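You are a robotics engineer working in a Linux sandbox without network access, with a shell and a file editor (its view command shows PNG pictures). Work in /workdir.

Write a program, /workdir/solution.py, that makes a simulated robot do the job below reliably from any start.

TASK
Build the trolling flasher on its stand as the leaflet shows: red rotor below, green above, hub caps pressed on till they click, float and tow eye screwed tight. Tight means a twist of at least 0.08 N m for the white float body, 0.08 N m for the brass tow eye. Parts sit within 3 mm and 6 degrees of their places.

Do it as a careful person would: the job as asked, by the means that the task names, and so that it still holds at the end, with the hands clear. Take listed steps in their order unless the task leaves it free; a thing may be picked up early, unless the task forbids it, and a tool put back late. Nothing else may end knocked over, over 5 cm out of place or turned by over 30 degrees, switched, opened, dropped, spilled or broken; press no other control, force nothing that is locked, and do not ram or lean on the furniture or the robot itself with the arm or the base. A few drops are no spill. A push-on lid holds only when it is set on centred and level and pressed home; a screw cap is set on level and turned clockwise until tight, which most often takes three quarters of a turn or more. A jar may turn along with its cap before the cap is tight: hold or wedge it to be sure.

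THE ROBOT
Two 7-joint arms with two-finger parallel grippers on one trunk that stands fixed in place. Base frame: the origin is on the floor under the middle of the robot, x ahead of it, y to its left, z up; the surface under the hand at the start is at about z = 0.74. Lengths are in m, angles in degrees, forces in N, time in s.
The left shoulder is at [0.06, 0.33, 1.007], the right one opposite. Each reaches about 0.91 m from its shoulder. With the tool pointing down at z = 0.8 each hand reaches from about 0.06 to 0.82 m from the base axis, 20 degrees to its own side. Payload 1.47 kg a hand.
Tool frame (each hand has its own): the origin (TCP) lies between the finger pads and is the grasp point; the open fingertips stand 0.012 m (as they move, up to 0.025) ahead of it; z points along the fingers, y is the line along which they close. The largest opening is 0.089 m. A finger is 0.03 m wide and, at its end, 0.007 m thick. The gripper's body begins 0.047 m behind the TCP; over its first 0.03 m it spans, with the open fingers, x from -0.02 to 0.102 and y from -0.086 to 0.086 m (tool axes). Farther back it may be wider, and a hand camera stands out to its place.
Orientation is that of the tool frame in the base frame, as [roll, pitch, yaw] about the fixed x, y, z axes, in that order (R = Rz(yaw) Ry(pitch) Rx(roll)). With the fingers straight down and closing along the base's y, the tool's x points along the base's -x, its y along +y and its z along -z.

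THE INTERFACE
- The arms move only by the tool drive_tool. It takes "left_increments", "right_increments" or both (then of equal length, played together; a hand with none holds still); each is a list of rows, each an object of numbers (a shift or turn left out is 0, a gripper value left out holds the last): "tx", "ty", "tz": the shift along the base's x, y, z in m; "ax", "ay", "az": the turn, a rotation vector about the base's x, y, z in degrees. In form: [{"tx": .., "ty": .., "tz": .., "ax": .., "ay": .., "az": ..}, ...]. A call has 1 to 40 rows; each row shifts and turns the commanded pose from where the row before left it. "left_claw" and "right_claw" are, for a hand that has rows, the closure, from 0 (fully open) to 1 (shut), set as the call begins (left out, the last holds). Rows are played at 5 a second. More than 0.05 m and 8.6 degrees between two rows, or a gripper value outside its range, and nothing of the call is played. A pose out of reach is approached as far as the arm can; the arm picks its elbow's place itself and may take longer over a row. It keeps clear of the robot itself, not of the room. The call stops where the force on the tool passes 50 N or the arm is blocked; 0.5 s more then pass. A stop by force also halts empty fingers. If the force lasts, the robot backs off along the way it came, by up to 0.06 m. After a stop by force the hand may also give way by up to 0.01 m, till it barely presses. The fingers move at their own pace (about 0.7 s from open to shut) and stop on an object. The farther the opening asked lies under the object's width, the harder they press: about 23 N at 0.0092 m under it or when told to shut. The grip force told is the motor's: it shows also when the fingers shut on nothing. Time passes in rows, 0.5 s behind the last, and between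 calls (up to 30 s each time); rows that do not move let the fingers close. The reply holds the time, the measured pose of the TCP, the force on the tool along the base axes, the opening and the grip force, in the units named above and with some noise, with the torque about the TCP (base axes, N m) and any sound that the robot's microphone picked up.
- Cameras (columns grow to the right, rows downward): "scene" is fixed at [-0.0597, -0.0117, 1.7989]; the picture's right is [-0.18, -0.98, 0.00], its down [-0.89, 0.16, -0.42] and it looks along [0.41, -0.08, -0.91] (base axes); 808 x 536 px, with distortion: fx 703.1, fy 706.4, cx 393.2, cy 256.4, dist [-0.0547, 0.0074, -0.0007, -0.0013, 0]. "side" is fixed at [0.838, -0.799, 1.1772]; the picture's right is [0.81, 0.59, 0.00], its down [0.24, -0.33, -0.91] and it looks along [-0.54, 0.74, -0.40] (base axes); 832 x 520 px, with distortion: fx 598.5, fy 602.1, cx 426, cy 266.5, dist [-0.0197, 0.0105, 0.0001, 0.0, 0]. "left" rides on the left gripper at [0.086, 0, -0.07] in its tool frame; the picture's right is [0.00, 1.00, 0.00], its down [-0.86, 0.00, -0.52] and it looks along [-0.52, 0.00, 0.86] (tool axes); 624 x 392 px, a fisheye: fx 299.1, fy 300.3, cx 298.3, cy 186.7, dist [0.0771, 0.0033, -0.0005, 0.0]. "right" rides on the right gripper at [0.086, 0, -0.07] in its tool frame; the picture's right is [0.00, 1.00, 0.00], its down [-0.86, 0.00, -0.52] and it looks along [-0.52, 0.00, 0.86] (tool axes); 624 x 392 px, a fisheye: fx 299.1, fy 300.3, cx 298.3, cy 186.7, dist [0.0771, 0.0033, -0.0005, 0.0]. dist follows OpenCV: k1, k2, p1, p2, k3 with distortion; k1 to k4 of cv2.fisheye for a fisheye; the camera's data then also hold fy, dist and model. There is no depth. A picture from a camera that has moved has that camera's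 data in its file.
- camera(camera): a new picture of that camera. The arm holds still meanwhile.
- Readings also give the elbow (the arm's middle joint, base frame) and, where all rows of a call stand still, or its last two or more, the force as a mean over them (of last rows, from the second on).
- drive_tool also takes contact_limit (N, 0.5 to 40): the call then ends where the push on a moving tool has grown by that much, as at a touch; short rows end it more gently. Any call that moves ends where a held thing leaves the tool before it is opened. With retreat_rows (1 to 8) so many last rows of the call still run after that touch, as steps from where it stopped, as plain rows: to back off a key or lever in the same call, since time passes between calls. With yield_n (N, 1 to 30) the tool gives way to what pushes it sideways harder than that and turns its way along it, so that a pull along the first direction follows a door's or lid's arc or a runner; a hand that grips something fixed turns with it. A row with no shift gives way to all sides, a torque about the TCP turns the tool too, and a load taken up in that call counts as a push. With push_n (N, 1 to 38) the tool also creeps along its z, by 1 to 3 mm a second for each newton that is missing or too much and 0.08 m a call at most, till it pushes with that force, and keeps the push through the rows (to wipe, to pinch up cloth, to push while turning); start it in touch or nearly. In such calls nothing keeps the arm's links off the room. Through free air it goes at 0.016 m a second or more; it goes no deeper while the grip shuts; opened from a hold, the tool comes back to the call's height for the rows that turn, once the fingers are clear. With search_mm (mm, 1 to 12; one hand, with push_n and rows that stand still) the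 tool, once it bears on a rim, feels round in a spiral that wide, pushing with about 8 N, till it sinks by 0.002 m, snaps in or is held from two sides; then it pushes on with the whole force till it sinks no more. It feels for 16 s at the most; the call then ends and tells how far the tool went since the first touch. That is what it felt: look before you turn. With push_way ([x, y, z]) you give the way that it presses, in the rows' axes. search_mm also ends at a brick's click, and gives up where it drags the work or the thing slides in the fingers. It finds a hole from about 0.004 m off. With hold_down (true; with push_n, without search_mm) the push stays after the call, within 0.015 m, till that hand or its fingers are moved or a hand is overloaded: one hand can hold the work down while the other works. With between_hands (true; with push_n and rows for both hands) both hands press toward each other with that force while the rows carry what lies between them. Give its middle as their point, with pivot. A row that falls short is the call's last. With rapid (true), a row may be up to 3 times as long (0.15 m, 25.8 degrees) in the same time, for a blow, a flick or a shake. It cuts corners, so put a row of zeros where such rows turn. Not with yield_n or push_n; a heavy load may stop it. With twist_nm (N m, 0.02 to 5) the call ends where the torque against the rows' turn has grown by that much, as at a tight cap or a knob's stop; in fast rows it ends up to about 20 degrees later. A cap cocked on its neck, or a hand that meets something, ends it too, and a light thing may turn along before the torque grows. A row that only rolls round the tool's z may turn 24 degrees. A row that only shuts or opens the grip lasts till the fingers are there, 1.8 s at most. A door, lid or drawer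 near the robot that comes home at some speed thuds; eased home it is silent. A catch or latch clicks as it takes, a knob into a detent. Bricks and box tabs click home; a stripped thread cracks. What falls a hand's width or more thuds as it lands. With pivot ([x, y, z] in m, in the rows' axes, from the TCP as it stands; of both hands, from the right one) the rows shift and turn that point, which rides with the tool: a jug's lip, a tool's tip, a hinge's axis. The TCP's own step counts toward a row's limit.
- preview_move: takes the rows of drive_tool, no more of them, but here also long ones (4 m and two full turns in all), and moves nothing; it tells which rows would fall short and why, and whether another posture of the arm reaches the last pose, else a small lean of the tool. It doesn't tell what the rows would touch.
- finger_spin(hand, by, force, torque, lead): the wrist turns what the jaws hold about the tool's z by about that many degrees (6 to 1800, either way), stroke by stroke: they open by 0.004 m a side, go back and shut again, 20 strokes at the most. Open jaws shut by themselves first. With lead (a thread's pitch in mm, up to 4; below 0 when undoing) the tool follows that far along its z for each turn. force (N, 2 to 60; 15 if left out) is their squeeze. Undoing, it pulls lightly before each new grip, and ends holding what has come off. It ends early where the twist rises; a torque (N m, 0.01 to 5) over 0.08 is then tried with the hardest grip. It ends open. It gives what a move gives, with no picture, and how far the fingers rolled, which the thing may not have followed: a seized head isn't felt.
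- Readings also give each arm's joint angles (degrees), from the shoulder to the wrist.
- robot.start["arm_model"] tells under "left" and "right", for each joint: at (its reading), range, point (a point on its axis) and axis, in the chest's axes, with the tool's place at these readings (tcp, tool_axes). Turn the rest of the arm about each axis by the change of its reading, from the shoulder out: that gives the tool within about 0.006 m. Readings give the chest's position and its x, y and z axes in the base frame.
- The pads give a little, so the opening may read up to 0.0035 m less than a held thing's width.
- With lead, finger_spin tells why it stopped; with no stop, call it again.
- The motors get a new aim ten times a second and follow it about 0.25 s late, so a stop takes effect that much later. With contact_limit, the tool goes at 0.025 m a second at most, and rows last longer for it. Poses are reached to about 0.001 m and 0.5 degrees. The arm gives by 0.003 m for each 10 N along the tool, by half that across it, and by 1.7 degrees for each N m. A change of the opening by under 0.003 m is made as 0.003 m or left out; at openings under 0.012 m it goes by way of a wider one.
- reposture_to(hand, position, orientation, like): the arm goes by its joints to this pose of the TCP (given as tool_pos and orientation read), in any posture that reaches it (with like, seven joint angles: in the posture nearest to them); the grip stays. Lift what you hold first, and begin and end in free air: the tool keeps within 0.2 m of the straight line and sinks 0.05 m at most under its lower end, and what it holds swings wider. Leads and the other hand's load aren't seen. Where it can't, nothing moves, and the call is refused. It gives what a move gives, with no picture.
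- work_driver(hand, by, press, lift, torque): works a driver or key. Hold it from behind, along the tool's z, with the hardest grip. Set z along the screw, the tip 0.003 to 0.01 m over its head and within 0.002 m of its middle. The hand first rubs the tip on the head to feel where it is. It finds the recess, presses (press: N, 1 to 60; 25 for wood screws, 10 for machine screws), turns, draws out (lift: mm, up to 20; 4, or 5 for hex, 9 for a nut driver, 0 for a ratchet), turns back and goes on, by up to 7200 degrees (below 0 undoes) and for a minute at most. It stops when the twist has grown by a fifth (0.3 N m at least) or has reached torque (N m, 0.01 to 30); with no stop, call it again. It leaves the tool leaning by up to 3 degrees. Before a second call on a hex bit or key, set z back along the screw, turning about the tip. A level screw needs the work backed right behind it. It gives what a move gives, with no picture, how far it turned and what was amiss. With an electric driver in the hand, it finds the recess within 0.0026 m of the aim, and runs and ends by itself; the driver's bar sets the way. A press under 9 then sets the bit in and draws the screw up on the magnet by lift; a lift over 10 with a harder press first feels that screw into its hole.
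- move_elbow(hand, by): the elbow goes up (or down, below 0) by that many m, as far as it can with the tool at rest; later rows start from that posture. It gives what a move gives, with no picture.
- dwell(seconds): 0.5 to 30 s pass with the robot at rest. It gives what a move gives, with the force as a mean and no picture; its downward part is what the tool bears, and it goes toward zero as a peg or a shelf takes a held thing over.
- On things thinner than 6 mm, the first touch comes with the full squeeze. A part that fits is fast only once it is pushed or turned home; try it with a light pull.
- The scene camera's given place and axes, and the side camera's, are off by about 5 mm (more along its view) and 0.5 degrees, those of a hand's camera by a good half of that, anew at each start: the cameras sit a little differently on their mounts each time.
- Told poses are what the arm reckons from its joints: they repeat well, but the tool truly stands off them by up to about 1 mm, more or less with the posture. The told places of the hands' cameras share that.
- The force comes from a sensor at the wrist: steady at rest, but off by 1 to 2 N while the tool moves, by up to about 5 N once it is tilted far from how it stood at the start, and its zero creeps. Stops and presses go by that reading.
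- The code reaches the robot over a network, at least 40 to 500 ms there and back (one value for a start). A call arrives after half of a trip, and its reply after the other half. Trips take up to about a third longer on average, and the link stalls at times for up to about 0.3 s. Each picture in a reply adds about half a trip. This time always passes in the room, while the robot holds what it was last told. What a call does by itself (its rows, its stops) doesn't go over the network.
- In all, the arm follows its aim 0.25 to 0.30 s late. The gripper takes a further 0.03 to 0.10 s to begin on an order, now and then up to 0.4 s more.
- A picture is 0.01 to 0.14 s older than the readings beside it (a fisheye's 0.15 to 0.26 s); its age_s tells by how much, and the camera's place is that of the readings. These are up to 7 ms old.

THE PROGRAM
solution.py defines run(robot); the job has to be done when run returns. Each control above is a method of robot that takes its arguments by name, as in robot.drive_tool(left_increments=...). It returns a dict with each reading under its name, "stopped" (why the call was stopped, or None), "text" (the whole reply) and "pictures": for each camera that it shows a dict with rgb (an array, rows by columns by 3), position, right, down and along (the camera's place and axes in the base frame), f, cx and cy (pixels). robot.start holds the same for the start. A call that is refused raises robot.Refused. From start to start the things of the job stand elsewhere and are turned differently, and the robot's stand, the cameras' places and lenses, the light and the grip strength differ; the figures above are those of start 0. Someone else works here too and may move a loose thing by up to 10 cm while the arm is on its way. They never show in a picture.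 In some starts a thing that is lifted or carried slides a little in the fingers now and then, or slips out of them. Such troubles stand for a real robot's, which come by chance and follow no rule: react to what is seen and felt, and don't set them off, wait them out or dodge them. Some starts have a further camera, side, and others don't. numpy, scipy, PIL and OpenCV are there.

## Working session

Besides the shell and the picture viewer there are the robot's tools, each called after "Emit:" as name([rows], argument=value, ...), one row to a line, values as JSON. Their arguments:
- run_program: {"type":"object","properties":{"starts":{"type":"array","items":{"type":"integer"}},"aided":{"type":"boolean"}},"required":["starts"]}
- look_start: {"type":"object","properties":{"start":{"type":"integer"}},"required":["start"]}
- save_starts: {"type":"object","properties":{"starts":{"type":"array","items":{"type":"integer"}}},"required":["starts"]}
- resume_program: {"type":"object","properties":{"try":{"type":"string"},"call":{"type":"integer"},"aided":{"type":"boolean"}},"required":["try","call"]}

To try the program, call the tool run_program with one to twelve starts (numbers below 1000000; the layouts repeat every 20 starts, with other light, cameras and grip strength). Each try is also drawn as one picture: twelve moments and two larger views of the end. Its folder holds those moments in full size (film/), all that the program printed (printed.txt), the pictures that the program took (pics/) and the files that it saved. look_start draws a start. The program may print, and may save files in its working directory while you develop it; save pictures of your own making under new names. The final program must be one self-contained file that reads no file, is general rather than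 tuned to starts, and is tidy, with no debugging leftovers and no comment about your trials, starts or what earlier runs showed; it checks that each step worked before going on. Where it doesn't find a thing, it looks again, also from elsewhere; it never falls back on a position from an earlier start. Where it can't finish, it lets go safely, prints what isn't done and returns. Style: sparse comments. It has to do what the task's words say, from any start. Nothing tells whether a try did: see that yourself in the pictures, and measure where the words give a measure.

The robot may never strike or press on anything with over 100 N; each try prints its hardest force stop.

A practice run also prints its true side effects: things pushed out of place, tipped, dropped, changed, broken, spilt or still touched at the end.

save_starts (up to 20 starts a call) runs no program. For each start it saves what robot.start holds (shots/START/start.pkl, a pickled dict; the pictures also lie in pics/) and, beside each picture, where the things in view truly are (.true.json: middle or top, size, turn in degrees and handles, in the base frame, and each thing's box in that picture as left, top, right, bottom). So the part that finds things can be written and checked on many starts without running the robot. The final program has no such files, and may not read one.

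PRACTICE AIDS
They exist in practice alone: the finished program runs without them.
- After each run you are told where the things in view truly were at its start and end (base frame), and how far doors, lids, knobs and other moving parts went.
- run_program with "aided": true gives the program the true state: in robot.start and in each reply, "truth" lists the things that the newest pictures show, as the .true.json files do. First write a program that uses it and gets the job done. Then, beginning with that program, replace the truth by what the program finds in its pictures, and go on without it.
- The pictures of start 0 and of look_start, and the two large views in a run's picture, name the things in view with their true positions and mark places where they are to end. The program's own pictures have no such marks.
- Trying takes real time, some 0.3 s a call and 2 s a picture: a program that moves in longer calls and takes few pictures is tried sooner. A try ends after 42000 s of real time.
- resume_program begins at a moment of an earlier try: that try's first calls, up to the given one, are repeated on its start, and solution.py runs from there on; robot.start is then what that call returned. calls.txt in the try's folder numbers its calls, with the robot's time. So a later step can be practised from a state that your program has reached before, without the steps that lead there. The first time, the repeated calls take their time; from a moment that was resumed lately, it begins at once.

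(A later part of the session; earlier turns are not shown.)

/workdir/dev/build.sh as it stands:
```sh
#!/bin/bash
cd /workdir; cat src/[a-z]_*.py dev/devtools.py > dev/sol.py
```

```bash
cd /workdir; cat dev/nt.sh dev/calls.py dev/stats.py dev/mont.py dev/aims.py dev/logwrap.py dev/devtools.py dev/util.py; ls runs/013_start2 | head -50; wc runs/013_start*/notes.txt
```

```text
#!/bin/bash
# nt.sh RUN lo hi [width]
awk -F'[][ ]' -v lo=$2 -v hi=$3 '{n=$2+0} n>=lo && n<=hi' /workdir/runs/$1/notes.txt | grep -v "making way\|posture off\|slid?\|spun?\|reposture ref\|by way of\|=====\|at grasp\|before descent" | sed 's/ c[0-9]*\]/]/; s/; the commanded pose.*measured one//; s/the force on the tool changed.*/touch/; s/(\(left\|right\) hand)//' | cut -c1-${4:-140}
import sys; sys.path.insert(0,'/workdir/dev')
from util import *
L=readlog('/workdir/runs/'+sys.argv[1])
for n in range(int(sys.argv[2]),min(int(sys.argv[3])+1,len(L))):
    name,a,r,t=L[n]
    if name=='camera': continue
    if not isinstance(r,dict): print(n,name,'REFUSED',r[:100]); continue
    h=a.get('hand') or next((h for h in HANDS if h+'_increments' in a),'left'); rows=a.get(h+'_increments',[])
    d=sum((np.array([x.get(k,0) for k in('tx','ty','tz','ax','ay','az')]) for x in rows),np.zeros(6))
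    o={k[:9]:(round(v,2) if isinstance(v,float) else v) for k,v in a.items() if k not in(h+'_increments','hand','position','orientation','like','push_way')}
    f=lambda v,k=1:' '.join(f'{x:.{k}f}' for x in v)
    print(n,f"t{r['time']:.1f}",h[0],name[:5],len(rows),f(d[:3]/MM),'|',f(d[3:],0),o or '','-> p',f(np.array(r[h+'_tool_pos'])/MM),'yaw',f"{r[h+'_orientation'][2]:.0f}",'F',f(r[h+'_wrist_force']),'M',f(r[h+'_moment'],3),'o',f"{r[h+'_opening']/MM:.1f}",'STOP' if r['stopped'] else '')
import re,collections,sys,glob
for d in sorted(glob.glob(f'/workdir/runs/{sys.argv[1]}*')):
    L=open(d+'/notes.txt').read().split('\n'); part=''; out=[]; cur=None; t0={}
    for l in L:
        m=re.match(r'\[(\d+) t(\d+) c(\d+)\] (.*)',l)
        if not m: continue
        n,t,c,x=int(m[1]),int(m[2]),int(m[3]),m[4]
        if x.startswith('======== step'):
            k=int(x.split()[2]); part='_'.join(x.split('[')[0].split()[3:]); t0.setdefault(k,t)
        z=lambda: round(float(re.findall(r'\[(.*?)\]',x)[0].split()[2]),1)
        if x.startswith('before descent'): cur=[f'{n} {part} e{float(re.search(r"entry (\S+)",x)[1]):.0f}:']; out.append(cur)
        elif x.startswith('down again'): cur.append(f'a{z()}')
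        elif x.startswith('down'): cur.append(f'{z()}')
        elif x.startswith('searched'): cur.append(f's{z()}')
        elif x.startswith('loosening'): cur.append('L')
    print(d[-7:],'step times',[t0[k+1]-t0[k] for k in sorted(t0) if k+1 in t0], 'first',t0[0])
    print('  ',' | '.join(' '.join(c) for c in out if len(c)>2 and 'eye' not in c[0]))
    print('   clean',dict(collections.Counter(c[0].split()[1] for c in out if len(c)==2)))
import sys,glob,cv2,numpy as np,re
# mont.py RUN PATTERN [lo hi] [cols] -> tmp/m.jpg
run,pat=sys.argv[1:3]; lo,hi=(int(sys.argv[3]),int(sys.argv[4])) if len(sys.argv)>4 else (0,9999); W=int(sys.argv[5]) if len(sys.argv)>5 else 1440
F=[f for f in sorted(glob.glob(f'/workdir/runs/{run}/show_*.jpg')) if re.search(pat,f.split('/')[-1]) and lo<=int(f.split('show_')[1][:4])<=hi]
rows=[[]]
for f in F:
    im=cv2.imread(f)
    if rows[-1] and sum(i.shape[1] for i in rows[-1])+im.shape[1]>W: rows.append([])
    rows[-1].append(im)
w=max(sum(i.shape[1] for i in r) for r in rows); out=[]
for r in rows:
    h=max(i.shape[0] for i in r); x=np.hstack([np.pad(i,((0,h-i.shape[0]),(0,0),(0,0))) for i in r]); out.append(np.pad(x,((0,0),(0,w-x.shape[1]),(0,0))))
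cv2.imwrite('/workdir/tmp/m.jpg',np.vstack(out),[cv2.IMWRITE_JPEG_QUALITY,92]); print(len(F),np.vstack(out).shape)
import sys,re; sys.path[:0]=['/workdir/dev','/workdir']
from util import *
import sol
OLD=[16,48,60,72,72,72,72,84,94,138,150,162,162,162,162,174,184,196]
NAMES={'keel':'keel','bead':'bead','red hub':'red rotor','green hub':'green rotor','red vane':'red leaf','green vane':'green leaf','red cap':'red hub cap','green cap':'green hub cap'}
MID={'keel':(0,0,43.5),'bead':(0,0,6),'hub':(0,0,12),'cap':(0,0,5.2),'vane':(37.25,0,1.8)}
class Fake:
    Refused=Exception
def job_at(R,n):
    """A Job in the state of the last checkpoint before call n, with that call's readings."""
    rb=Fake(); rb.start=R.L[0][2]; job=Job(rb); st=R.state(n)
    job.room=job.tower.room=st['room']; job.loose,job.tower.parts=st['loose'],st['parts']; job.__dict__.update(st.get('extra',{}))
    if isinstance(job.offered,bool): job.offered=None
    if R.dir.split('/')[-1]<'013':
        for k,p in enumerate(job.tower.parts): p.T=shifted(p.T,Z*(STEPS[k][1]-OLD[k])*MM)
    for h in job.hands: h.__dict__.update(st['hands'][h.name]); h.read(R.reading(n))
    for h in job.hands: h.sent=h.told
    return job
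def feed(R,job,ns):
    """Makes the hands' next looks return the pictures of these calls."""
    q={}
    for n in ns: q[R.L[n][1]['camera']]=n
    def camera(camera): return {'pictures':{camera:withrgb(R.L[q[camera]][2]['pictures'][camera])}}
    job.rig.robot.camera=camera
    for h in job.hands: h.read(R.reading(ns[0])); h.sent=h.told
def episodes(name):
    """Lists of the calls at which the aims of one set_on ended."""
    out=[]; prev=''
    for l in open(f'/workdir/runs/{name}/notes.txt'):
        m=re.match(r'\[(\d+) .*?\] (\S+)',l)
        if not m: continue
        if m[2].startswith('====='): out.append([])
        if m[2]=='grip' and prev=='sight': out[-1].append(int(m[1]))
        if m[2] not in('slid?','spun?'): prev=m[2]
    return [e for e in out if e]
def truth_at(R,n): return next(x[2]['truth'] for x in R.L[n::-1] if isinstance(x[2],dict) and 'truth' in x[2])
def error(R,n,job,hand,D):
    tr=truth_at(R,n); k=hand.held
    def near(name,P):
        c=[np.array(t['centre']) for t in tr if NAMES.get(name,'?') in t['name']]
        c=min(c,key=lambda c:norm(c-P)) if c else None
        return c if c is not None and norm(c-P)<0.012 else None
    if k.sort not in MID: return None
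    P=apply(hand.T@hand.grip,np.array(MID[k.sort])*MM); t=near(k.name,P)
    if t is None: return None
    refs=[job.tower.last('hub')] if k.sort=='vane' else [p for p in job.tower.head() if p.kind.sort in('keel','bead','hub','cap')] or job.tower.parts[-1:]
    es=[]
    for p in refs:
        if p.kind.sort in MID:
            Q=apply(D@p.T,np.array(MID[p.kind.sort])*MM); u=near(p.kind.name,Q)
            if u is not None: es.append(Q-u)
    if not es:
        u=[np.array(x['centre']) for x in tr if 'stand' in x['name']][0]; z=job.tower.top(); Q=apply(D,np.r_[job.room.stand[:2,3],z]); es=[Q-np.r_[u[:2],z]]
    return (P-t)/MM,np.mean(es,0)/MM
if __name__=='__main__':
    res=[]
    for name in sys.argv[2:]:
        R=Run(name)
        for ep in episodes(name):
            job=job_at(R,ep[0]); hand=next(h for h in job.hands if h.held); D=None
            for i,n in enumerate(ep[:1]):
                feed(R,job,[n-1,n]); g=hand.grip
                try: D,views=job.aim(hand)
                except Setback as e: print(name,n,hand.held.name,e); break
                res.append(dict(run=name,n=n,i=i,kind=hand.held.name,step=len(job.tower.parts),err=error(R,n,job,hand,D),D=D,grip=hand.grip,before=g,tool=hand.T,trim=views[1].trim,
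                    dz=(apply(D,np.r_[job.room.stand[:2,3],job.tower.top()])[2]-job.tower.top())/MM))
    pickle.dump(res,open(f'/workdir/tmp/aims_{sys.argv[1]}.pkl','wb'))


# ---- development only


_CAP = 1600


class _Logged:
    def __init__(self, robot):
        self.robot, self.Refused, self.start = robot, robot.Refused, robot.start
        self.file = open('log.pkl', 'wb')
        self.n = 0
        self.keep('start', {}, robot.start)

    def keep(self, name, args, reply):
        if isinstance(reply, dict):
            reply = dict(reply)
            if 'pictures' in reply:
                reply['pictures'] = {k: {a: b for a, b in v.items() if a != 'rgb'} for k, v in reply['pictures'].items()}
        _pickle.dump((name, args, reply, _time.process_time()), self.file)
        self.file.flush()

    def __getattr__(self, name):
        def call(**args):
            try:
                reply = getattr(self.robot, name)(**args)
            except self.robot.Refused as e:
                self.keep(name, args, str(e))
                self.n += 1
                raise
            self.keep(name, args, reply)
            self.n += 1
            if isinstance(reply, dict) and 'time' in reply:
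                _state['time'] = reply['time']
            _state['n'] = self.n
            if _state['time'] > _CAP:
                raise TimeoutError('development time cap')
            return reply
        return call


_run = run


def run(robot):
    _state['file'] = 'notes.txt'
    try:
        _run(_Logged(robot))
    except Exception:
        note(_tb.format_exc())
        print(_tb.format_exc()[-700:])
    import resource
    print('cpu', round(_time.process_time()), 'calls', _state['n'], 'MB', resource.getrusage(0).ru_maxrss // 1024)


# ---- development only
import pickle as _pickle, time as _time, traceback as _tb, os as _os
_state = {'n': 0, 'time': 0, 'file': None, 'shown': 0}
_NAMED = {**{'kind ' + n: k for n, k in KINDS.items()}, **{'shape ' + n: k.shape for n, k in KINDS.items()},
          'STAND': STAND, 'TRAY': TRAY, 'KEEL_TRAY': KEEL_TRAY}


class _P(_pickle.Pickler):
    def persistent_id(self, o):
        if isinstance(o, (Kind, Shape)):
            return next((n for n, x in _NAMED.items() if x is o), None)


class _U(_pickle.Unpickler):
    def persistent_load(self, n):
        return _NAMED[n]

    def find_class(self, module, name):
        return globals()[name] if name in ('Thing', 'Room') else super().find_class(module, name)


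def _plain(o):
    if isinstance(o, (Thing, Room)): return ('@' + type(o).__name__, _plain(o.__dict__))
    if isinstance(o, dict): return {k: _plain(v) for k, v in o.items()}
    if isinstance(o, (list, tuple)): return type(o)(_plain(v) for v in o)
    return o


def _rich(o):
    if isinstance(o, tuple) and len(o) == 2 and isinstance(o[0], str) and o[0].startswith('@'):
        x = object.__new__(globals()[o[0][1:]]); x.__dict__.update(_rich(o[1])); return x
    if isinstance(o, dict): return {k: _rich(v) for k, v in o.items()}
    if isinstance(o, (list, tuple)): return type(o)(_rich(v) for v in o)
    return o


def save_state(f, o):
    with open(f, 'wb') as h: _P(h).dump(_plain(o))


def load_state(f):
    with open(f, 'rb') as h: return _rich(_U(h).load())


def note(*what):
    with np.printoptions(precision=2, suppress=True, linewidth=200):
        text = f"[{_state['n']} t{_state['time']:.0f} c{_time.process_time():.0f}] " + ' '.join(str(round(float(w), 2) if isinstance(w, (float, np.floating)) else w) for w in what)
    text = text.replace('np.float64', '')
    text = __import__('re').sub(r'(\.\d\d)\d+', r'\1', text)
    text = ' '.join(text.split(' ')) if '\n' in text else ' '.join(text.split())
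    if _state['file']:
        with open(_state['file'], 'a') as f: print(text, file=f)
    elif _os.environ.get('NOTES'): print(text)


def _crop(c, T, half, n, items, gamma=0.75):
    a = unit(T - c.eye); up = Z if abs(a[2]) < 0.97 else -c.T[:3, 1]; r = unit(np.cross(a, up)); d = np.cross(a, r)
    g = np.linspace(-half, half, n); A, B = np.meshgrid(g, g)
    uv = c.project(T + A.reshape(-1, 1) * r + B.reshape(-1, 1) * d).reshape(n, n, 2).astype(np.float32)
    im = (255 * (cv2.remap(c.rgb, uv[..., 0], uv[..., 1], cv2.INTER_CUBIC) / 255.) ** gamma).astype(np.uint8)
    for k, (shape, S) in enumerate(items):
        o = Outline(c, shape, S); P = apply(S, o.points) - c.eye; P = P * (norm(T - c.eye) / (P @ a))[:, None] + c.eye - T
        for p in P:
            x, y = (p @ r + half) / (2 * half) * (n - 1), (p @ d + half) / (2 * half) * (n - 1)
            cv2.circle(im, (int(x * 16), int(y * 16)), 10, [(0, 255, 255), (255, 255, 0), (255, 255, 255)][k % 3], -1, cv2.LINE_AA, 4)
    return im


def show(name, views, items, centre, half=0.04, n=300):
    if not _state['file']: return
    im = np.hstack([_crop(v, centre, half, n, items) for v in views])
    cv2.putText(im, f"{_state['n']} {name}", (2, 12), 0, 0.45, (255, 255, 255))
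    _state['shown'] += 1
    cv2.imwrite(f"show_{_state['n']:04d}_{_state['shown']:03d}_{name.replace(' ', '_')}.jpg", im[..., ::-1], [cv2.IMWRITE_JPEG_QUALITY, 92])


def checkpoint(job):
    note('======== step', len(job.tower.parts), job.tower.complete or job.tower.wanted.name, [h.name for h in job.hands if h.held])
    if _state['file']:
        save_state(f"state_{_state['n']:04d}.pkl", dict(room=job.room, loose=job.loose, parts=job.tower.parts, surveys=job.surveys, extra={k: getattr(job, k) for k in ('surveyed', 'setbacks', 'misses', 'fastened', 'offered', 'undone', 'unseen', 'slack', 'since')},
                   hands={h.name: {k: getattr(h, k) for k in ('mount', 'cast', 'bias', 'held', 'grip', 'width', 'sets', 'told', 'q', 'opening', 'sent', 'tried')} for h in job.hands}))


def resumed(make, robot):
    if not robot.start.get('time', 1) or not _os.path.exists('/workdir/tmp/resume.txt'):
        return make(robot)
    import glob
    name, n = open('/workdir/tmp/resume.txt').read().split()
    now, robot.start = robot.start, _pickle.load(open(f'/workdir/shots/{int(name.split("start")[1].split("_")[0]) % 20}/start.pkl', 'rb'))
    with open(f'/workdir/runs/{name}/log.pkl', 'rb') as f:
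        first = _pickle.load(f)[2]
    if 'arm_model' in first: robot.start = first
    job, state = make(robot), load_state(f'/workdir/runs/{name}/state_{int(n):04d}.pkl')
    job.room = job.tower.room = state['room']
    job.loose, job.tower.parts, job.surveys = state['loose'], state['parts'], state['surveys']
    job.__dict__.update(state.get('extra', {'surveyed': True}))
    for h in job.hands: h.__dict__.update({'sent': state['hands'][h.name]['told'], **state['hands'][h.name]})
    job.rig.call('dwell', seconds=0.5)
    return job
import sys,glob,json,pickle,time; sys.path.insert(0,'/workdir/dev')
from sol import *
np.set_printoptions(precision=3,suppress=True,linewidth=170)
def loadpic(f):
    d=json.load(open(f[:-3]+'json')); d['rgb']=cv2.imread(f)[...,::-1].copy(); return d
def load(f):
    c=View(loadpic(f)); c.name=f.split('/')[-1][:-4]; c.T0=c.T.copy(); return c
def crop(c,T,half=0.04,n=300,items=(),gamma=0.75,up=None,label=None):
    T=np.asarray(T,float); a=unit(T-c.eye); up=Z if abs(a[2])<0.97 else -c.T[:3,1]; r=unit(np.cross(a,up)); d=np.cross(a,r)
    g=np.linspace(-half,half,n); A,B=np.meshgrid(g,g)
    uv=c.project(T+A.reshape(-1,1)*r+B.reshape(-1,1)*d).reshape(n,n,2).astype(np.float32)
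    im=cv2.remap(c.rgb,uv[...,0],uv[...,1],cv2.INTER_CUBIC); im=(255*(im/255.)**gamma).astype(np.uint8)
    for shape,S in items:
        o=Outline(c,shape,S); P=apply(S,o.points)-c.eye; P=P*(norm(T-c.eye)/(P@a))[:,None]+c.eye-T
        for p,ou in zip(P,o.outer):
            x,y=(p@r+half)/(2*half)*(n-1),(p@d+half)/(2*half)*(n-1)
            cv2.circle(im,(int(x*16),int(y*16)),12,(0,255,255) if ou else (255,0,255),-1,cv2.LINE_AA,4)
    cv2.putText(im,label or getattr(c,'name',''),(2,12),0,0.4,(255,255,0))
    return im
def ortho(c,O,u,v,xr,yr,ppm=8,gamma=0.75):
    """picture on the plane O + x u + y v (mm ranges), with a 5 mm grid of dots"""
    xs=np.arange(xr[0],xr[1],1/ppm); ys=np.arange(yr[1],yr[0],-1/ppm); A,B=np.meshgrid(xs,ys)
    uv=c.project(O+MM*(A[...,None]*u+B[...,None]*v)).astype(np.float32)
    im=cv2.remap(c.rgb,uv[...,0],uv[...,1],cv2.INTER_CUBIC); im=(255*(im/255.)**gamma).astype(np.uint8)
    for x in range(int(np.ceil(xr[0]/5))*5,xr[1],5):
        for y in range(int(np.ceil(yr[0]/5))*5,yr[1],5):
            cv2.circle(im,(int((x-xr[0])*ppm),int((yr[1]-y)*ppm)),2 if x==0 or y==0 else 1,(0,255,255) if x%10==0 and y%10==0 else (0,0,255),-1)
    return im
def save(f,rows):
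    w=max(sum(i.shape[1] for i in r) for r in rows); out=[]
    for r in rows:
        h=max(i.shape[0] for i in r)
        x=np.hstack([np.pad(i,((0,h-i.shape[0]),(0,0),(0,0))) for i in r]); out.append(np.pad(x,((0,0),(0,w-x.shape[1]),(0,0))))
    cv2.imwrite(f,np.vstack(out)[...,::-1])
def readlog(run):
    out=[]
    with open(run+'/log.pkl','rb') as f:
        while True:
            try: out.append(pickle.load(f))
            except EOFError: break
    F=sorted(glob.glob(run+'/pics/*.png'),key=lambda f:int(f.split('/')[-1].split('_')[0])); P={}
    for f in F:
        n,c=f.split('/')[-1][:-4].split('_',1); P.setdefault(c,[]).append(f)
    for name,args,reply,t in out:
        if isinstance(reply,dict):
            for c,d in reply.get('pictures',{}).items():
                if P.get(c): d['file']=P[c].pop(0)
    return out
def withrgb(d):
    d=dict(d); d['rgb']=cv2.imread(d['file'])[...,::-1].copy(); return d
def toolpose(r,h): return pose(Rotation.from_euler('xyz',r[h+'_orientation'],degrees=True).as_matrix(),r[h+'_tool_pos'])
def surveyrun(s): return glob.glob(f'/workdir/runs/00[56]_start{s}')[0]
def surveydata(s):
    L=readlog(surveyrun(s)); out={h:[] for h in HANDS}; truth={}
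    for name,args,r,t in L:
        if 'left_tool_pos' in r: last=r
        for h in HANDS:
            if h in r.get('pictures',{}): out[h].append((withrgb(r['pictures'][h]),toolpose(last,h),last[h+'_opening']))
        for th in r.get('truth',[]): truth[th['name'],tuple(th['centre'])]=th
    return out,list(truth.values())
def surveyviews(s):
    D,truth=surveydata(s); M=pickle.load(open('/workdir/tmp/mounts.pkl','rb')); V=[]
    for h in HANDS:
        cast=colour_cast([d[0]['rgb'] for d in D[h][1:]])
        for p,T,o in D[h][1:]:
            v=View(p,cast); tool=v.T@inv(MOUNT); v.T=tool@M[s,h]; v.hands=gripper(tool,89.5)[:2]; v.hand=h; v.name=p['file'].split('/')[-1][:-4]; V.append(v)
    return V,truth

PAL=np.array([(255,0,0),(0,255,0),(255,100,255),(255,255,0),(255,150,0),(190,190,190),(50,50,50),(110,80,40),(0,70,70),(0,0,0)],np.float32)
def labels(v):
    s=np.dstack([v.share(c) for c in range(10)]); return (s@PAL).clip(0,255).astype(np.uint8)
def surveyworld(s):
    V,truth=surveyviews(s); room,things=load_state(f'/workdir/tmp/world{s}.pkl')
    for v in V: v.blockers=room.fixtures
    return V,truth,room,things
class Run:
    """A try's log: view(n) is the picture of call n as the program saw it; state(n) the last checkpoint before it."""
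    def __init__(s,name):
        s.dir='/workdir/runs/'+name; s.L=readlog(s.dir); s.states=sorted(glob.glob(s.dir+'/state_*.pkl'))
    def state(s,n): return load_state(([f for f in s.states if int(f[-8:-4])<=n] or s.states[:1])[-1])
    def reading(s,n): return next(x[2] for x in s.L[n::-1] if isinstance(x[2],dict) and 'left_tool_pos' in x[2])
    def view(s,n):
        h=s.L[n][1]['camera']; st=s.state(n)['hands'][h]; r=s.reading(n); v=View(withrgb(s.L[n][2]['pictures'][h]),st['cast'])
        v.tool=v.T@inv(MOUNT); v.T=v.tool@st['mount']; v.name=f'{n} {h}'; o=OTHER[h]
        v.hands=gripper(v.tool,r[h+'_opening']/MM+0.8)[:2]+gripper(toolpose(r,o),r[o+'_opening']/MM+0.8); return v
    def cams(s,lo,hi): return [n for n in range(lo,min(hi+1,len(s.L))) if s.L[n][0]=='camera' and s.L[n][1]['camera'] in HANDS]
calls.txt
film
film.png
log.pkl
notes.txt
pics
printed.txt
show_0035_001_examine_keel.jpg
show_0037_002_last_look.jpg
show_0045_003_aim_keel.jpg
show_0051_004_placed_keel.jpg
show_0057_005_examine_bead.jpg
show_0059_006_last_look.jpg
show_0069_007_aim_bead.jpg
show_0079_008_placed_bead.jpg
show_0085_009_examine_red_hub.jpg
show_0087_010_last_look.jpg
show_0096_011_aim_red_hub.jpg
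show_0102_012_placed_red_hub.jpg
show_0107_013_examine_red_vane.jpg
show_0109_014_last_look.jpg
show_0118_015_aim_red_vane.jpg
show_0124_016_placed_red_vane.jpg
show_0129_017_examine_red_vane.jpg
show_0131_018_last_look.jpg
show_0141_019_aim_red_vane.jpg
show_0147_020_placed_red_vane.jpg
show_0152_021_examine_red_vane.jpg
show_0155_022_last_look.jpg
show_0165_023_aim_red_vane.jpg
show_0171_024_placed_red_vane.jpg
show_0177_025_examine_red_vane.jpg
show_0206_026_examine_red_vane.jpg
show_0208_027_last_look.jpg
show_0220_028_hand_over.jpg
show_0234_029_aim_red_vane.jpg
show_0240_030_placed_red_vane.jpg
show_0244_031_examine_red_cap.jpg
show_0246_032_last_look.jpg
show_0256_033_aim_red_cap.jpg
show_0269_034_placed_red_cap.jpg
show_0274_035_placed_red_cap.jpg
show_0303_036_placed_red_cap.jpg
show_0332_037_placed_red_cap.jpg
show_0361_038_placed_red_cap.jpg
show_0390_039_placed_red_cap.jpg
show_0419_040_placed_red_cap.jpg
show_0448_041_placed_red_cap.jpg
show_0477_042_placed_red_cap.jpg
show_0506_043_placed_red_cap.jpg
  185  3391 18368 runs/013_start2/notes.txt
  372  5500 28733 runs/013_start5/notes.txt
  503  6797 37980 runs/013_start8/notes.txt
 1060 15688 85081 total
```

```bash
cd /workdir; cut -c1-230 runs/013_start2/notes.txt | tail -110
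```

```text
[159 t250 c44] ======== step 5 red vane ['left']
[159 t250 c44] making way for left
[165 t263 c45] sight [-0.38 0.46 0.66] [-1.13 1.85 2.88] apart [ 0.73 -0.9 0.28] 0.97 0.67
[165 t263 c45] grip left [ 1.18 -0.42 -1.52] [-1.84 -0.57 -1.33] judge 0.89 0.69 opening 11.9
[166 t265 c45] before descent [ 0.52 0.88 14.55] entry 10.0 lean 41.81 0.0
[167 t268 c45] down [ 0.42 1.1 -0.44] [-0.6 0. 2.7]
[171 t271 c45] on tower red vane [-0.02 0.58 0.28] [1.31 0.96 0.3 ] 0.97 0.78
[171 t271 c45] ======== step 6 red vane []
[177 t279 c46] examined red vane free 0 moved [-1.19 -0.13 -0.79] tilt 8.23 11.18 0.0 0.09
[177 t279 c46] SETBACK Lost the red vane is not where it was
[202 t306 c60] survey [0.57 0.04] 74.87 [('red cap', [490, 354, 754], 0, 1716), ('red vane', [552, 155, 747], 92, 1093), ('green hub', [470, -218, 759], 0, 3186), ('green cap', [400, -306, 742], 0, 1603), ('green vane', [489, -303
[202 t306 c60] ======== step 6 red vane []
[206 t325 c61] examined red vane free 1145.61 moved [-0.99 0.65 -1.13] tilt 91.85 89.98 0.97 0.64
[206 t325 c61] plan 5.48 left width 1 q 1.05 lean 34.62 pass model
[208 t328 c61] last look [0.81 1.45 0.06] 1.19 0.96 0.79
[210 t334 c61] at grasp [-0.68 0.43 -0.5 ] [0.7 0. 0. ] gape 3.5
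[211 t335 c61] shut 1.3 of 1 [0.9 0.1 0.2] 23.7
[212 t336 c61] ======== step 6 red vane ['left']
[212 t336 c62] hand over 1.76 width 12 q 1.31 at [0.47 0.26 0.79]
[212 t336 c62] reposture refused 0.25 [ 43.6 18. -4.8 145.9 47.7 -19.9 39.1] [-27.42 12.47 0.56 157.23 -68.57 -39.9 -80.41]
[214 t338 c62] reposture refused 0.33 [ 30.6 16.7 -9.2 148.8 14.8 -24.3 13.3] [-27.42 12.47 0.56 157.23 -68.57 -39.9 -80.41]
[220 t347 c62] grip left [-0.53 -0.05 -0.6 ] [1.1 0.19 0.71] judge 0.94 0.67 opening 1.3
[222 t351 c62] at grasp [ 0.53 -0.06 -0.05] [ 0.2 -0.4 0.7] gape 4.5
[223 t352 c62] shut 11.9 of 12 [ 0.3 -0.3 0.4] 28.8
[225 t355 c62] ======== step 6 red vane ['right']
[226 t357 c62] reposture refused 0.25 [42.6 34.8 7.6 99.1 65.7 26.3 94.1] [29.93 53.98 1.35 43.72 12.14 97.32 41.65]
[234 t370 c63] spun? ((2632.46), (0.95), (0.53)) ((1186.83), (0.79), (0.28)) [-0.39 -1.3 12.48]
[234 t370 c66] spun? ((2632.46), (0.95), (0.53)) ((2313.59), (0.81), (0.40)) [ 0.7 -0.56 -178.76]
[234 t370 c66] sight [ 0.53 -1.32 0.91] [-0.32 -0.33 0.96] apart [-0.01 -0.73 -2.11] 0.96 0.53
[234 t370 c66] grip right [-0.37 0.2 -1.96] [-0.25 0.27 0.14] judge 0.92 0.63 opening 11.9
[235 t375 c66] before descent [ 0.63 -0.59 13.87] entry 10.0 lean 19.7 0.5
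[236 t377 c66] down [-0.29 -0.4 0.46] [-0.7 -1. 3.9]
[240 t380 c66] on tower red vane [-0.28 -1.08 0.8 ] [-0.79 -0.31 0.23] 0.97 0.62
[240 t380 c66] ======== step 7 red cap []
[244 t385 c67] examined red cap flat 1312.64 moved [ 0.4 -0.14 0.31] tilt 0.2 0.05 0.86 0.39
[244 t385 c68] plan 1.89 left width 17.4 q 1.89 lean 0.05 set model
[246 t388 c68] last look [-0.91 0.3 -0.2 ] 0.04 1.0 0.83
[248 t393 c68] at grasp [-0.01 0.17 0.44] [ 0.3 0.2 -0.3] gape 4.5
[249 t394 c68] shut 18.2 of 17.4 [0.4 0.2 0. ] 27.9
[250 t395 c68] ======== step 7 red cap ['left']
[256 t405 c69] sight [-0.71 0.85 0.71] [-0.69 -0.08 -0.65] apart [ 0.77 -0.29 -0.24] 0.97 0.64
[256 t405 c69] slid? ((656.37), (0.95), (0.56)) ((663.81), (0.95), (0.58)) (0.00, 0.26)
[256 t405 c69] grip left [ 0.39 -0.08 -1.16] [-1.07 -0.37 -0. ] judge 0.95 0.56 opening 18.2
[257 t407 c69] before descent [-0.01 -0.66 22.57] entry 18.5 lean 1.56 -0.1
[258 t410 c69] stopped left stopped in row 11 (left hand): the force on the tool changed by as much as was asked; the commanded pose now lies on the row's line, as far along as t [0.4 0.6 0. ] [-0.06 0.07 0.01]
[258 t410 c69] down [ 0.57 0.42 12.07] [0.4 0.6 0. ]
[260 t413 c69] stopped left stopped in row 3 (left hand): the force on the tool changed by as much as was asked; the commanded pose now lies on the row's line, as far along as th [0.3 0.9 0. ] [-0.12 0.07 0. ]
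[262 t419 c69] stopped left stopped in row 19 (left hand): the force on the tool changed by as much as was asked; the commanded pose now lies on the row's line, as far along as t [0.1 0.7 0.4] [-0.04 0.06 0.01]
[262 t419 c69] pressed 22 [578.11 36.25 865.02]
[263 t424 c69] stopped left stopped in row 22 (left hand): the force on the tool changed by as much as was asked; the commanded pose now lies on the row's line, as far along as t [-1.2 1.5 1.1] [-0.01 0.13 0. ]
[263 t424 c69] pressed 31 [578.81 36.25 865.02]
[264 t430 c69] stopped left stopped in row 28 (left hand): the force on the tool changed by as much as was asked; the commanded pose now lies on the row's line, as far along as t [-6.4 3.6 4.9] [ 0.06 0.26 -0.01]
[264 t430 c69] pressed 40 [579.61 35.65 865.12]
[266 t433 c69] glide off [ 8.2 -3.4 -0.93] [ 0.5 0.4 -0.3]
[269 t434 c69] on tower red cap [-0.21 -0.14 1.56] [ 0.39 1.9 -3.35] 1.0 0.69
[274 t441 c71] spun? ((3094.22), (0.96), (0.52)) ((801.15), (0.71), (0.19)) [ 0.47 -0.57 12.46]
[274 t441 c71] sight [-0.31 1.2 0.89] [-0.17 -0.02 0.13] apart [-0.13 -0.92 -0.56] 0.97 0.53
[274 t441 c71] on tower red cap [ 0.29 -0.62 1.44] [-0.15 1.64 -0.66] 0.75 0.64
[274 t441 c72] SETBACK Lost the red cap is stuck on the tower
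[299 t466 c84] survey [0.57 0.04] 74.87 [('green hub', [470, -218, 759], 0, 3153), ('green cap', [400, -306, 742], 0, 1522), ('green vane', [489, -304, 759], 82, 818), ('green vane', [646, -276, 767], 19, 1471), ('green vane', [52
[299 t466 c84] ======== step 7 red cap []
[303 t485 c85] spun? ((3159.18), (0.96), (0.55)) ((796.69), (0.71), (0.18)) [ 0.58 -0.52 12.57]
[303 t485 c85] sight [-0.58 0.92 0.61] [-0.6 -0.17 0.34] apart [ 0.23 -0.16 -0.31] 0.97 0.55
[303 t485 c86] on tower red cap [-0.38 -0.63 1.04] [0.06 1.15 2.93] 0.7 0.63
[303 t485 c86] SETBACK Lost there is no red cap to be had
[316 t501 c86] posture off [ 15.1 0.8 21.4 124.6 -13.4 43.2 45.2] [ 36.53 0.88 -0.04 124.39 -12.95 43.32 45.07]
[328 t511 c99] survey [0.57 0.04] 74.87 [('green hub', [470, -218, 759], 0, 3128), ('green cap', [400, -307, 742], 0, 1639), ('green vane', [647, -276, 766], 19, 1279), ('green vane', [489, -304, 758], 82, 896), ('green vane', [52
[328 t511 c99] ======== step 7 red cap []
[332 t530 c101] spun? ((3062.46), (0.96), (0.52)) ((748.67), (0.70), (0.18)) [ 1.25 -0.65 12.13]
[332 t530 c101] sight [0.77 1.19 0.79] [-0.47 -0.08 0.02] apart [-0.68 -0.85 -0.32] 0.97 0.52
[332 t530 c101] on tower red cap [-0.25 -0.66 1.12] [0. 1.14 1.67] 0.7 0.61
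[332 t530 c101] SETBACK Lost there is no red cap to be had
[357 t554 c115] survey [0.57 0.04] 74.87 [('green hub', [470, -218, 759], 0, 3178), ('green cap', [400, -307, 742], 0, 1621), ('green vane', [646, -276, 766], 19, 1472), ('green vane', [489, -304, 759], 82, 931), ('green vane', [5
[357 t554 c115] ======== step 7 red cap []
[361 t573 c116] spun? ((3016.26), (0.96), (0.53)) ((730.15), (0.70), (0.18)) [ 0.5 -0.51 12.16]
[361 t573 c116] sight [-0.42 -0.26 0.89] [-0.7 -0.08 -0.1 ] apart [-0.43 -0.34 -0.54] 0.96 0.54
[361 t573 c116] on tower red cap [-0.07 -0.67 1.16] [ 0.12 0.99 -0.34] 0.72 0.63
[361 t573 c117] SETBACK Lost the red cap is stuck on the tower
[386 t600 c131] survey [0.57 0.04] 74.87 [('green hub', [470, -218, 759], 0, 3195), ('green cap', [400, -307, 742], 0, 1518), ('green vane', [489, -303, 759], 82, 826), ('green vane', [646, -275, 766], 19, 1609), ('green vane', [5
[386 t600 c131] ======== step 7 red cap []
[390 t621 c133] spun? ((3046.71), (0.96), (0.54)) ((760.73), (0.70), (0.19)) [ 0.33 -0.41 12.09]
[390 t621 c133] sight [-0.62 -0.25 0.85] [-0.64 -0.15 -0.03] apart [ 0.07 -0.18 -0.21] 0.96 0.54
[390 t621 c133] on tower red cap [-0.25 -0.67 1.08] [0.27 1.07 1.01] 0.69 0.63
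[390 t621 c133] SETBACK Lost there is no red cap to be had
[403 t636 c133] posture off [ 15.2 0.8 21.5 124.6 -13.6 43.2 45.6] [ 36.57 0.92 -0.05 124.34 -12.96 43.33 45.1 ]
[415 t645 c147] survey [0.57 0.04] 74.87 [('green hub', [470, -219, 759], 0, 3143), ('green cap', [400, -307, 742], 0, 1634), ('green vane', [489, -304, 759], 82, 905), ('green vane', [646, -276, 766], 19, 1282), ('green vane', [5
[415 t645 c147] ======== step 7 red cap []
[419 t663 c148] spun? ((3048.72), (0.96), (0.52)) ((708.92), (0.69), (0.18)) [ 0.87 -0.54 12.2 ]
[419 t663 c148] sight [0.27 1.58 0.72] [-0.32 -0.07 -0.08] apart [-0.78 -1.43 -0.48] 0.96 0.52
[419 t663 c148] on tower red cap [ 0.12 -0.73 1.42] [-0.06 1.36 -0.41] 0.7 0.65
[419 t663 c148] SETBACK Lost there is no red cap to be had
[444 t690 c161] survey [0.57 0.04] 74.87 [('green hub', [470, -218, 759], 0, 3182), ('green cap', [400, -307, 742], 0, 1603), ('green vane', [646, -276, 767], 19, 1457), ('green vane', [489, -303, 759], 82, 934), ('green vane', [5
[444 t690 c161] ======== step 7 red cap []
[448 t707 c162] spun? ((2889.50), (0.95), (0.51)) ((718.01), (0.69), (0.19)) [ 0.08 -0.16 12.33]
[448 t707 c162] sight [ 0.13 -2.04 1.22] [-0.62 -0.16 -0. ] apart [-0.76 0.76 -0.64] 0.95 0.52
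[448 t707 c162] on tower red cap [-0.07 -0.65 1.11] [ 0.09 1.1 -1.61] 0.7 0.64
[448 t707 c162] SETBACK Lost there is no red cap to be had
[473 t736 c175] survey [0.57 0.04] 74.87 [('green hub', [470, -218, 759], 0, 3199), ('green cap', [400, -306, 742], 0, 1505), ('green vane', [489, -303, 759], 82, 821), ('green vane', [647, -275, 767], 19, 1479), ('green vane', [5
[473 t736 c175] ======== step 7 red cap []
[477 t754 c176] spun? ((3123.11), (0.96), (0.54)) ((721.89), (0.69), (0.18)) [ 0.73 -0.42 12.37]
[477 t754 c176] sight [-0.57 1.23 0.57] [-0.55 -0.18 0.04] apart [-0.23 -0.1 -0.3 ] 0.96 0.54
[477 t754 c176] on tower red cap [-0.07 -0.7 1.24] [0.38 1.22 3.92] 0.69 0.65
[477 t754 c176] SETBACK Lost there is no red cap to be had
[490 t771 c177] posture off [ 15.4 1.1 21.4 124.1 -13.5 43.8 45.8] [ 36.57 0.96 -0.05 124.3 -12.96 43.34 45.1 ]
[502 t781 c189] survey [0.57 0.04] 74.87 [('green hub', [470, -218, 759], 0, 3160), ('green cap', [400, -307, 742], 0, 1640), ('green vane', [646, -275, 767], 19, 1259), ('green vane', [489, -304, 759], 82, 912), ('green vane', [5
[502 t781 c189] ======== step 7 red cap []
[506 t798 c190] spun? ((3061.70), (0.96), (0.53)) ((751.59), (0.70), (0.19)) [ 0.88 -0.47 12.2 ]
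[506 t798 c190] sight [-0.18 1.11 0.46] [-0.48 -0.16 0.12] apart [-0.06 -1.28 0.19] 0.96 0.54
[506 t798 c191] on tower red cap [-0.2 -0.63 1.14] [ 0.05 1.14 -0.36] 0.7 0.63
[506 t798 c191] SETBACK Lost there is no red cap to be had
```

```bash
cd /workdir; export OMP_NUM_THREADS=1; dev/build.sh; python dev/calls.py 013_start2 255 268; grep -n "pressed\|heard" runs/013_start5/notes.txt runs/013_start8/notes.txt | cut -c1-200; python dev/mont.py 013_start2 "red_cap" 250 305
```

```text
257 t406.8 l drive 2 -0.7 1.3 -18.4 | -1 -1 -1  -> p 572.2 37.4 875.2 yaw -76 F 0.3 0.3 -0.1 M -0.050 0.040 -0.010 o 18.2 
258 t409.7 l drive 13 0.0 -0.3 -24.5 | -0 -0 -0 {'contact_l': 6} -> p 573.3 37.0 864.7 yaw -76 F 0.4 0.6 0.0 M -0.060 0.070 0.010 o 18.2 STOP
259 t411.5 l drive 1 0.0 0.0 0.0 | 0 0 0 {'left_claw': 0.74} -> p 573.3 37.0 864.6 yaw -76 F 0.4 0.5 -0.4 M -0.060 0.050 0.000 o 22.8 
260 t412.8 l drive 4 0.0 -0.1 -11.0 | -0 -0 -0 {'contact_l': 6} -> p 573.3 36.9 864.5 yaw -76 F 0.3 0.9 0.0 M -0.120 0.070 0.000 o 22.8 STOP
261 t414.3 l drive 1 0.0 0.0 0.0 | 0 0 0 {'left_claw': 1.0} -> p 573.3 36.9 864.6 yaw -76 F 0.4 0.7 -0.1 M -0.110 0.040 0.000 o 18.2 
262 t418.7 l drive 36 0.0 -0.4 -36.0 | 0 0 0 {'contact_l': 22} -> p 577.5 35.8 865.0 yaw -76 F 0.1 0.7 0.4 M -0.040 0.060 0.010 o 18.2 STOP
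263 t423.7 l drive 36 0.0 -0.4 -36.0 | 0 0 0 {'contact_l': 31} -> p 578.2 35.8 865.0 yaw -76 F -1.2 1.5 1.1 M -0.010 0.130 0.000 o 18.2 STOP
264 t430.0 l drive 36 0.0 -0.4 -36.0 | 0 0 0 {'contact_l': 40} -> p 579.0 35.2 865.1 yaw -76 F -6.4 3.6 4.9 M 0.060 0.260 -0.010 o 18.2 STOP
265 t431.9 l drive 1 0.0 0.0 0.0 | 0 0 0 {'left_claw': 0.74} -> p 577.7 35.6 864.9 yaw -76 F 0.3 0.1 0.0 M -0.040 0.070 -0.010 o 22.8 
266 t433.0 l drive 2 -0.0 0.4 35.0 | 0 0 0  -> p 581.1 34.5 898.7 yaw -76 F 0.5 0.4 -0.3 M -0.070 0.060 0.000 o 22.8 
267 t433.9 l drive 1 -8.2 3.4 0.9 | 1 2 0  -> p 572.6 38.2 899.7 yaw -76 F 0.4 0.2 -0.2 M -0.020 0.060 0.000 o 22.8 
runs/013_start5/notes.txt:113:[248 t395 c72] heard thud
runs/013_start5/notes.txt:146:[332 t533 c94] heard snap
runs/013_start5/notes.txt:148:[332 t533 c94] pressed 22 [518.55 -1.83 852.92] snap
runs/013_start5/notes.txt:307:[637 t1080 c130] heard snap
runs/013_start5/notes.txt:308:[637 t1080 c130] pressed 22 [518.32 -0.85 944.95] snap
runs/013_start8/notes.txt:193:[363 t626 c103] heard snap
runs/013_start8/notes.txt:195:[363 t626 c103] pressed 22 [448.75 82.62 852.75] snap
runs/013_start8/notes.txt:383:[806 t1395 c190] heard snap
runs/013_start8/notes.txt:385:[806 t1395 c190] pressed 22 [450.4 83.72 946.25] snap
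4 (720, 1440, 3)
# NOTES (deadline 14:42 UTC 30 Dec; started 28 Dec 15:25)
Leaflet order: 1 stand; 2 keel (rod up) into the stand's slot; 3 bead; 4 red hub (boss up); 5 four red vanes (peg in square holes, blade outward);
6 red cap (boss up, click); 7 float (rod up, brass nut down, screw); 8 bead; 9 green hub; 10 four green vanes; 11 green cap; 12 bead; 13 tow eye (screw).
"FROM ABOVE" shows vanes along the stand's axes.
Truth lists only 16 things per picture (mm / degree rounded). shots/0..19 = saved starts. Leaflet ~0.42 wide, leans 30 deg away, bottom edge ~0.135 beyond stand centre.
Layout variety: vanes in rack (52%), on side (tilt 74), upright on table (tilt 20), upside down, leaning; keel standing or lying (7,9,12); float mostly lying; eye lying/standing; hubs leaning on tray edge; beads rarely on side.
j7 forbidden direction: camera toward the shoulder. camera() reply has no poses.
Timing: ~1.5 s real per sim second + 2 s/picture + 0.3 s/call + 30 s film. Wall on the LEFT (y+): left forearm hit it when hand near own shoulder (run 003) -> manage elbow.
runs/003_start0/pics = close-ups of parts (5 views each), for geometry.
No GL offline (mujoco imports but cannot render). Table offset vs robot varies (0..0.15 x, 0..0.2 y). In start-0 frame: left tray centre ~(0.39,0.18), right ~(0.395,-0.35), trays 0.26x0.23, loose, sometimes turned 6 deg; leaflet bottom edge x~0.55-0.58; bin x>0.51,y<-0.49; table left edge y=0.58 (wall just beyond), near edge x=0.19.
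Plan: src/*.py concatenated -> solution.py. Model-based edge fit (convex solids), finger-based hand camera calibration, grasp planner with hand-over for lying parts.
## Measured dims (mm)
vane (origin peg axis at block underside): block x -7.5..11,y+-6,z 0..11; peg +-4, 10 long, chamfer; blade centre z5.5, pitch red +30 / green -30 about x, tip 82, half width 15.3
hub r28 h11.5, boss r7.5 to 24, holes centre r17 half 4.1, bore r2.8; cap r23.5 h2, boss r8.7 to 10; bead r7.5 h12 (chamfers)
keel 36x12x32, rod r2.5 to 87; float nut r8 h7.4, r15 z15..35, band 21..29, r7 at 44, rod to 111; eye nut r7 h8, plate +-13 (~4 thick) to 30, hole r3.6 at 21.5
stand plate 120x120x14, block 56x30 to 33, slot 37x13; tray 235x265x12, rack x 18.5..43, y+-122.7, top 24 (tray frame); small pins on trays
dev/dims.py = dimension fitter; dev/util.py = crop/ortho/save helpers; dev/build.sh concatenates src -> dev/sol.py
```

View /workdir/tmp/m.jpg

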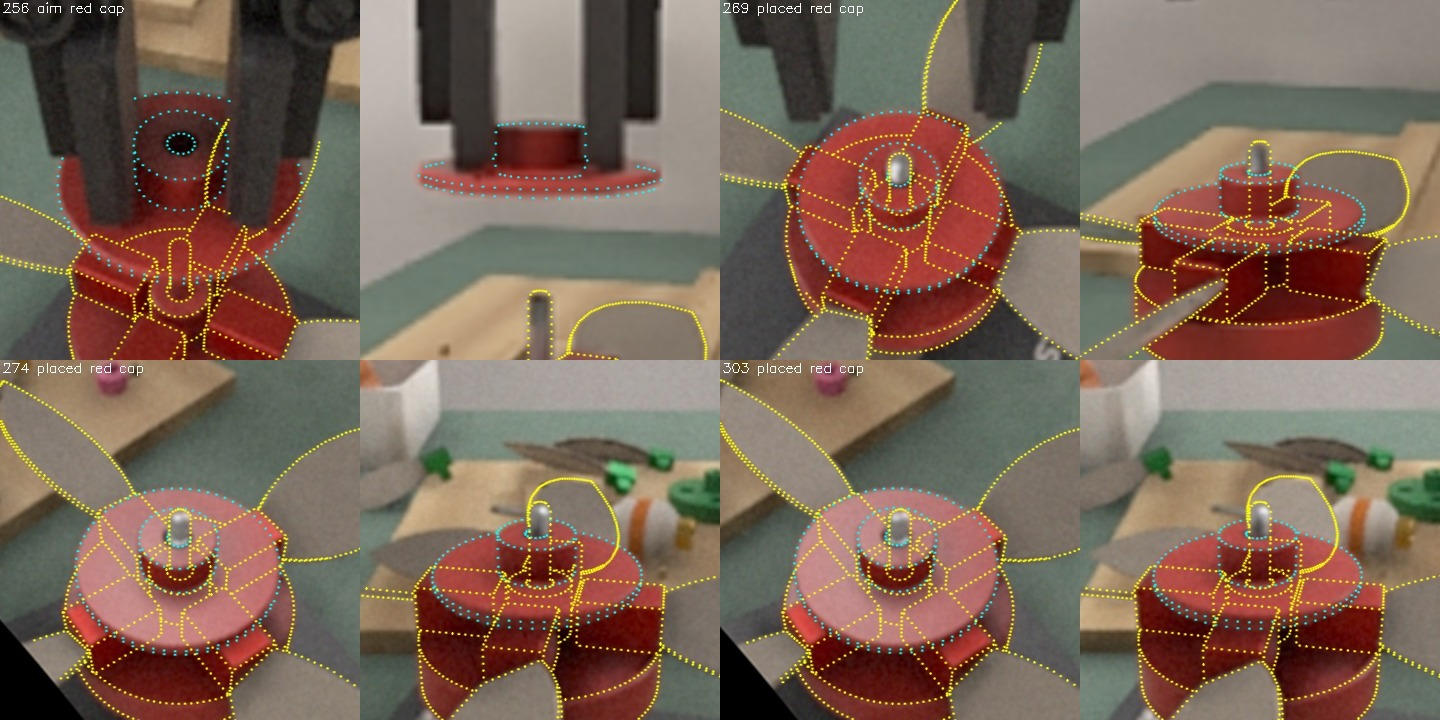

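```bash
cd /workdir; dev/nt.sh 013_start8 195 300 170
```

```text
[196 t326] on tower red vane [-1.28 0.26 0.69] [-1.1 0.28 0.59] 0.95 0.76
[200 t331] examined red vane free 1146.87 moved [-0.98 -0.5 0.98] tilt 20.01 19.81 0.97 0.66
[200 t331] plan 2.01 left width 12 q 1.31 lean 0.57 set model
[202 t333] last look [-0.11 0.3 -0.44] 0.55 0.96 0.7
[205 t338] shut 12.0 of 12 [-0.2 0.1 -0.1] 27.9
[213 t350] sight [0.75 1.91 0.07] [ 0.41 -0.37 -178.35] apart [ 0.3 -1.47 1.79] 0.87 0.44
[213 t350] grip left [-0.86 -0.19 -0.3 ] [-2.25 -0.22 -0.22] judge 0.94 0.74 opening 12.0
[213 t350] SETBACK Setback the tower has shifted
[220 t365] sight [-0.72 -0.17 -0.03] [ 0.52 -0.09 -179.51] apart [ 0.01 -0.89 1.59] 0.95 0.55
[220 t365] grip left [ 0.49 0.24 -0.66] [0.51 0.13 0.43] judge 0.94 0.63 opening 12.0
[220 t365] SETBACK Setback the tower has shifted
[227 t381] sight [ 0.76 -0.1 0.09] [ -0.01 -1.03 -179.88] apart [-0.32 -1. 2.14] 0.86 0.42
[227 t381] grip left [-0.33 -0.31 0.6 ] [-0.56 -0.4 -0.29] judge 0.93 0.71 opening 12.0
[227 t381] SETBACK Setback the tower has shifted
[230 t392] put down [0.39 0.22 0.75] up [0. 0. 1.] drop 1.0 [ 0.02 -0.27 -0.48]
[237 t400] examined red vane free 965.9 moved [-4.45 1.93 -0.68] tilt 0.16 9.51 0.97 0.56
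[237 t400] plan 1.78 left width 12 q 1.31 lean 10.66 set model
[239 t404] last look [ 0.4 0.08 -0.33] 0.08 0.97 0.67
[242 t409] shut 12.0 of 12 [ 0.1 -0.2 -0.2] 27.6
[249 t419] sight [-0.65 -0.41 -0.04] [ 0.06 -0.21 179.65] apart [-0.76 0.49 1.97] 0.97 0.59
[249 t419] grip left [-0.56 -0.37 0.72] [-1.67 1.95 0.9 ] judge 0.9 0.69 opening 12.0
[249 t419] SETBACK Setback the tower has shifted
[256 t434] sight [0.24 0.07 0.25] [ 0.12 -0.94 -179.7 ] apart [ 0.2 -0.7 1.92] 0.85 0.44
[256 t434] grip left [ 0.41 0.2 -0.49] [ 1.31 -0.17 -1.09] judge 0.94 0.69 opening 12.0
[256 t434] SETBACK Setback the tower has shifted
[263 t449] sight [-0.29 0.38 0.21] [ -0.69 -0.26 179.99] apart [ 0.17 -0.58 0.58] 0.97 0.54
[263 t449] grip left [ 0.31 0.42 -0.23] [1.36 0.19 0.05] judge 0.96 0.62 opening 12.0
[263 t449] SETBACK Setback the tower has shifted
[266 t460] stopped left stopped in row 11 : touch
[266 t460] put down [0.38 0.2 0.75] up [0. 0. 1.] drop 1.0 [ 0.17 0.13 -0.32]
[273 t468] examined red vane free 568.63 moved [-17.24 -19.99 -6.87] tilt 0.13 106.21 0.83 0.47
[273 t468] plan 5.47 left width 8 q 1.61 lean 16.91 pass model
[275 t474] last look [ 0.96 -0.25 0.94] 0.36 0.94 0.76
[278 t480] shut 0.0 of 8 [ 0. 0.2 -0.5] 22.8
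[280 t483] SETBACK Lost the fingers missed the red vane
```

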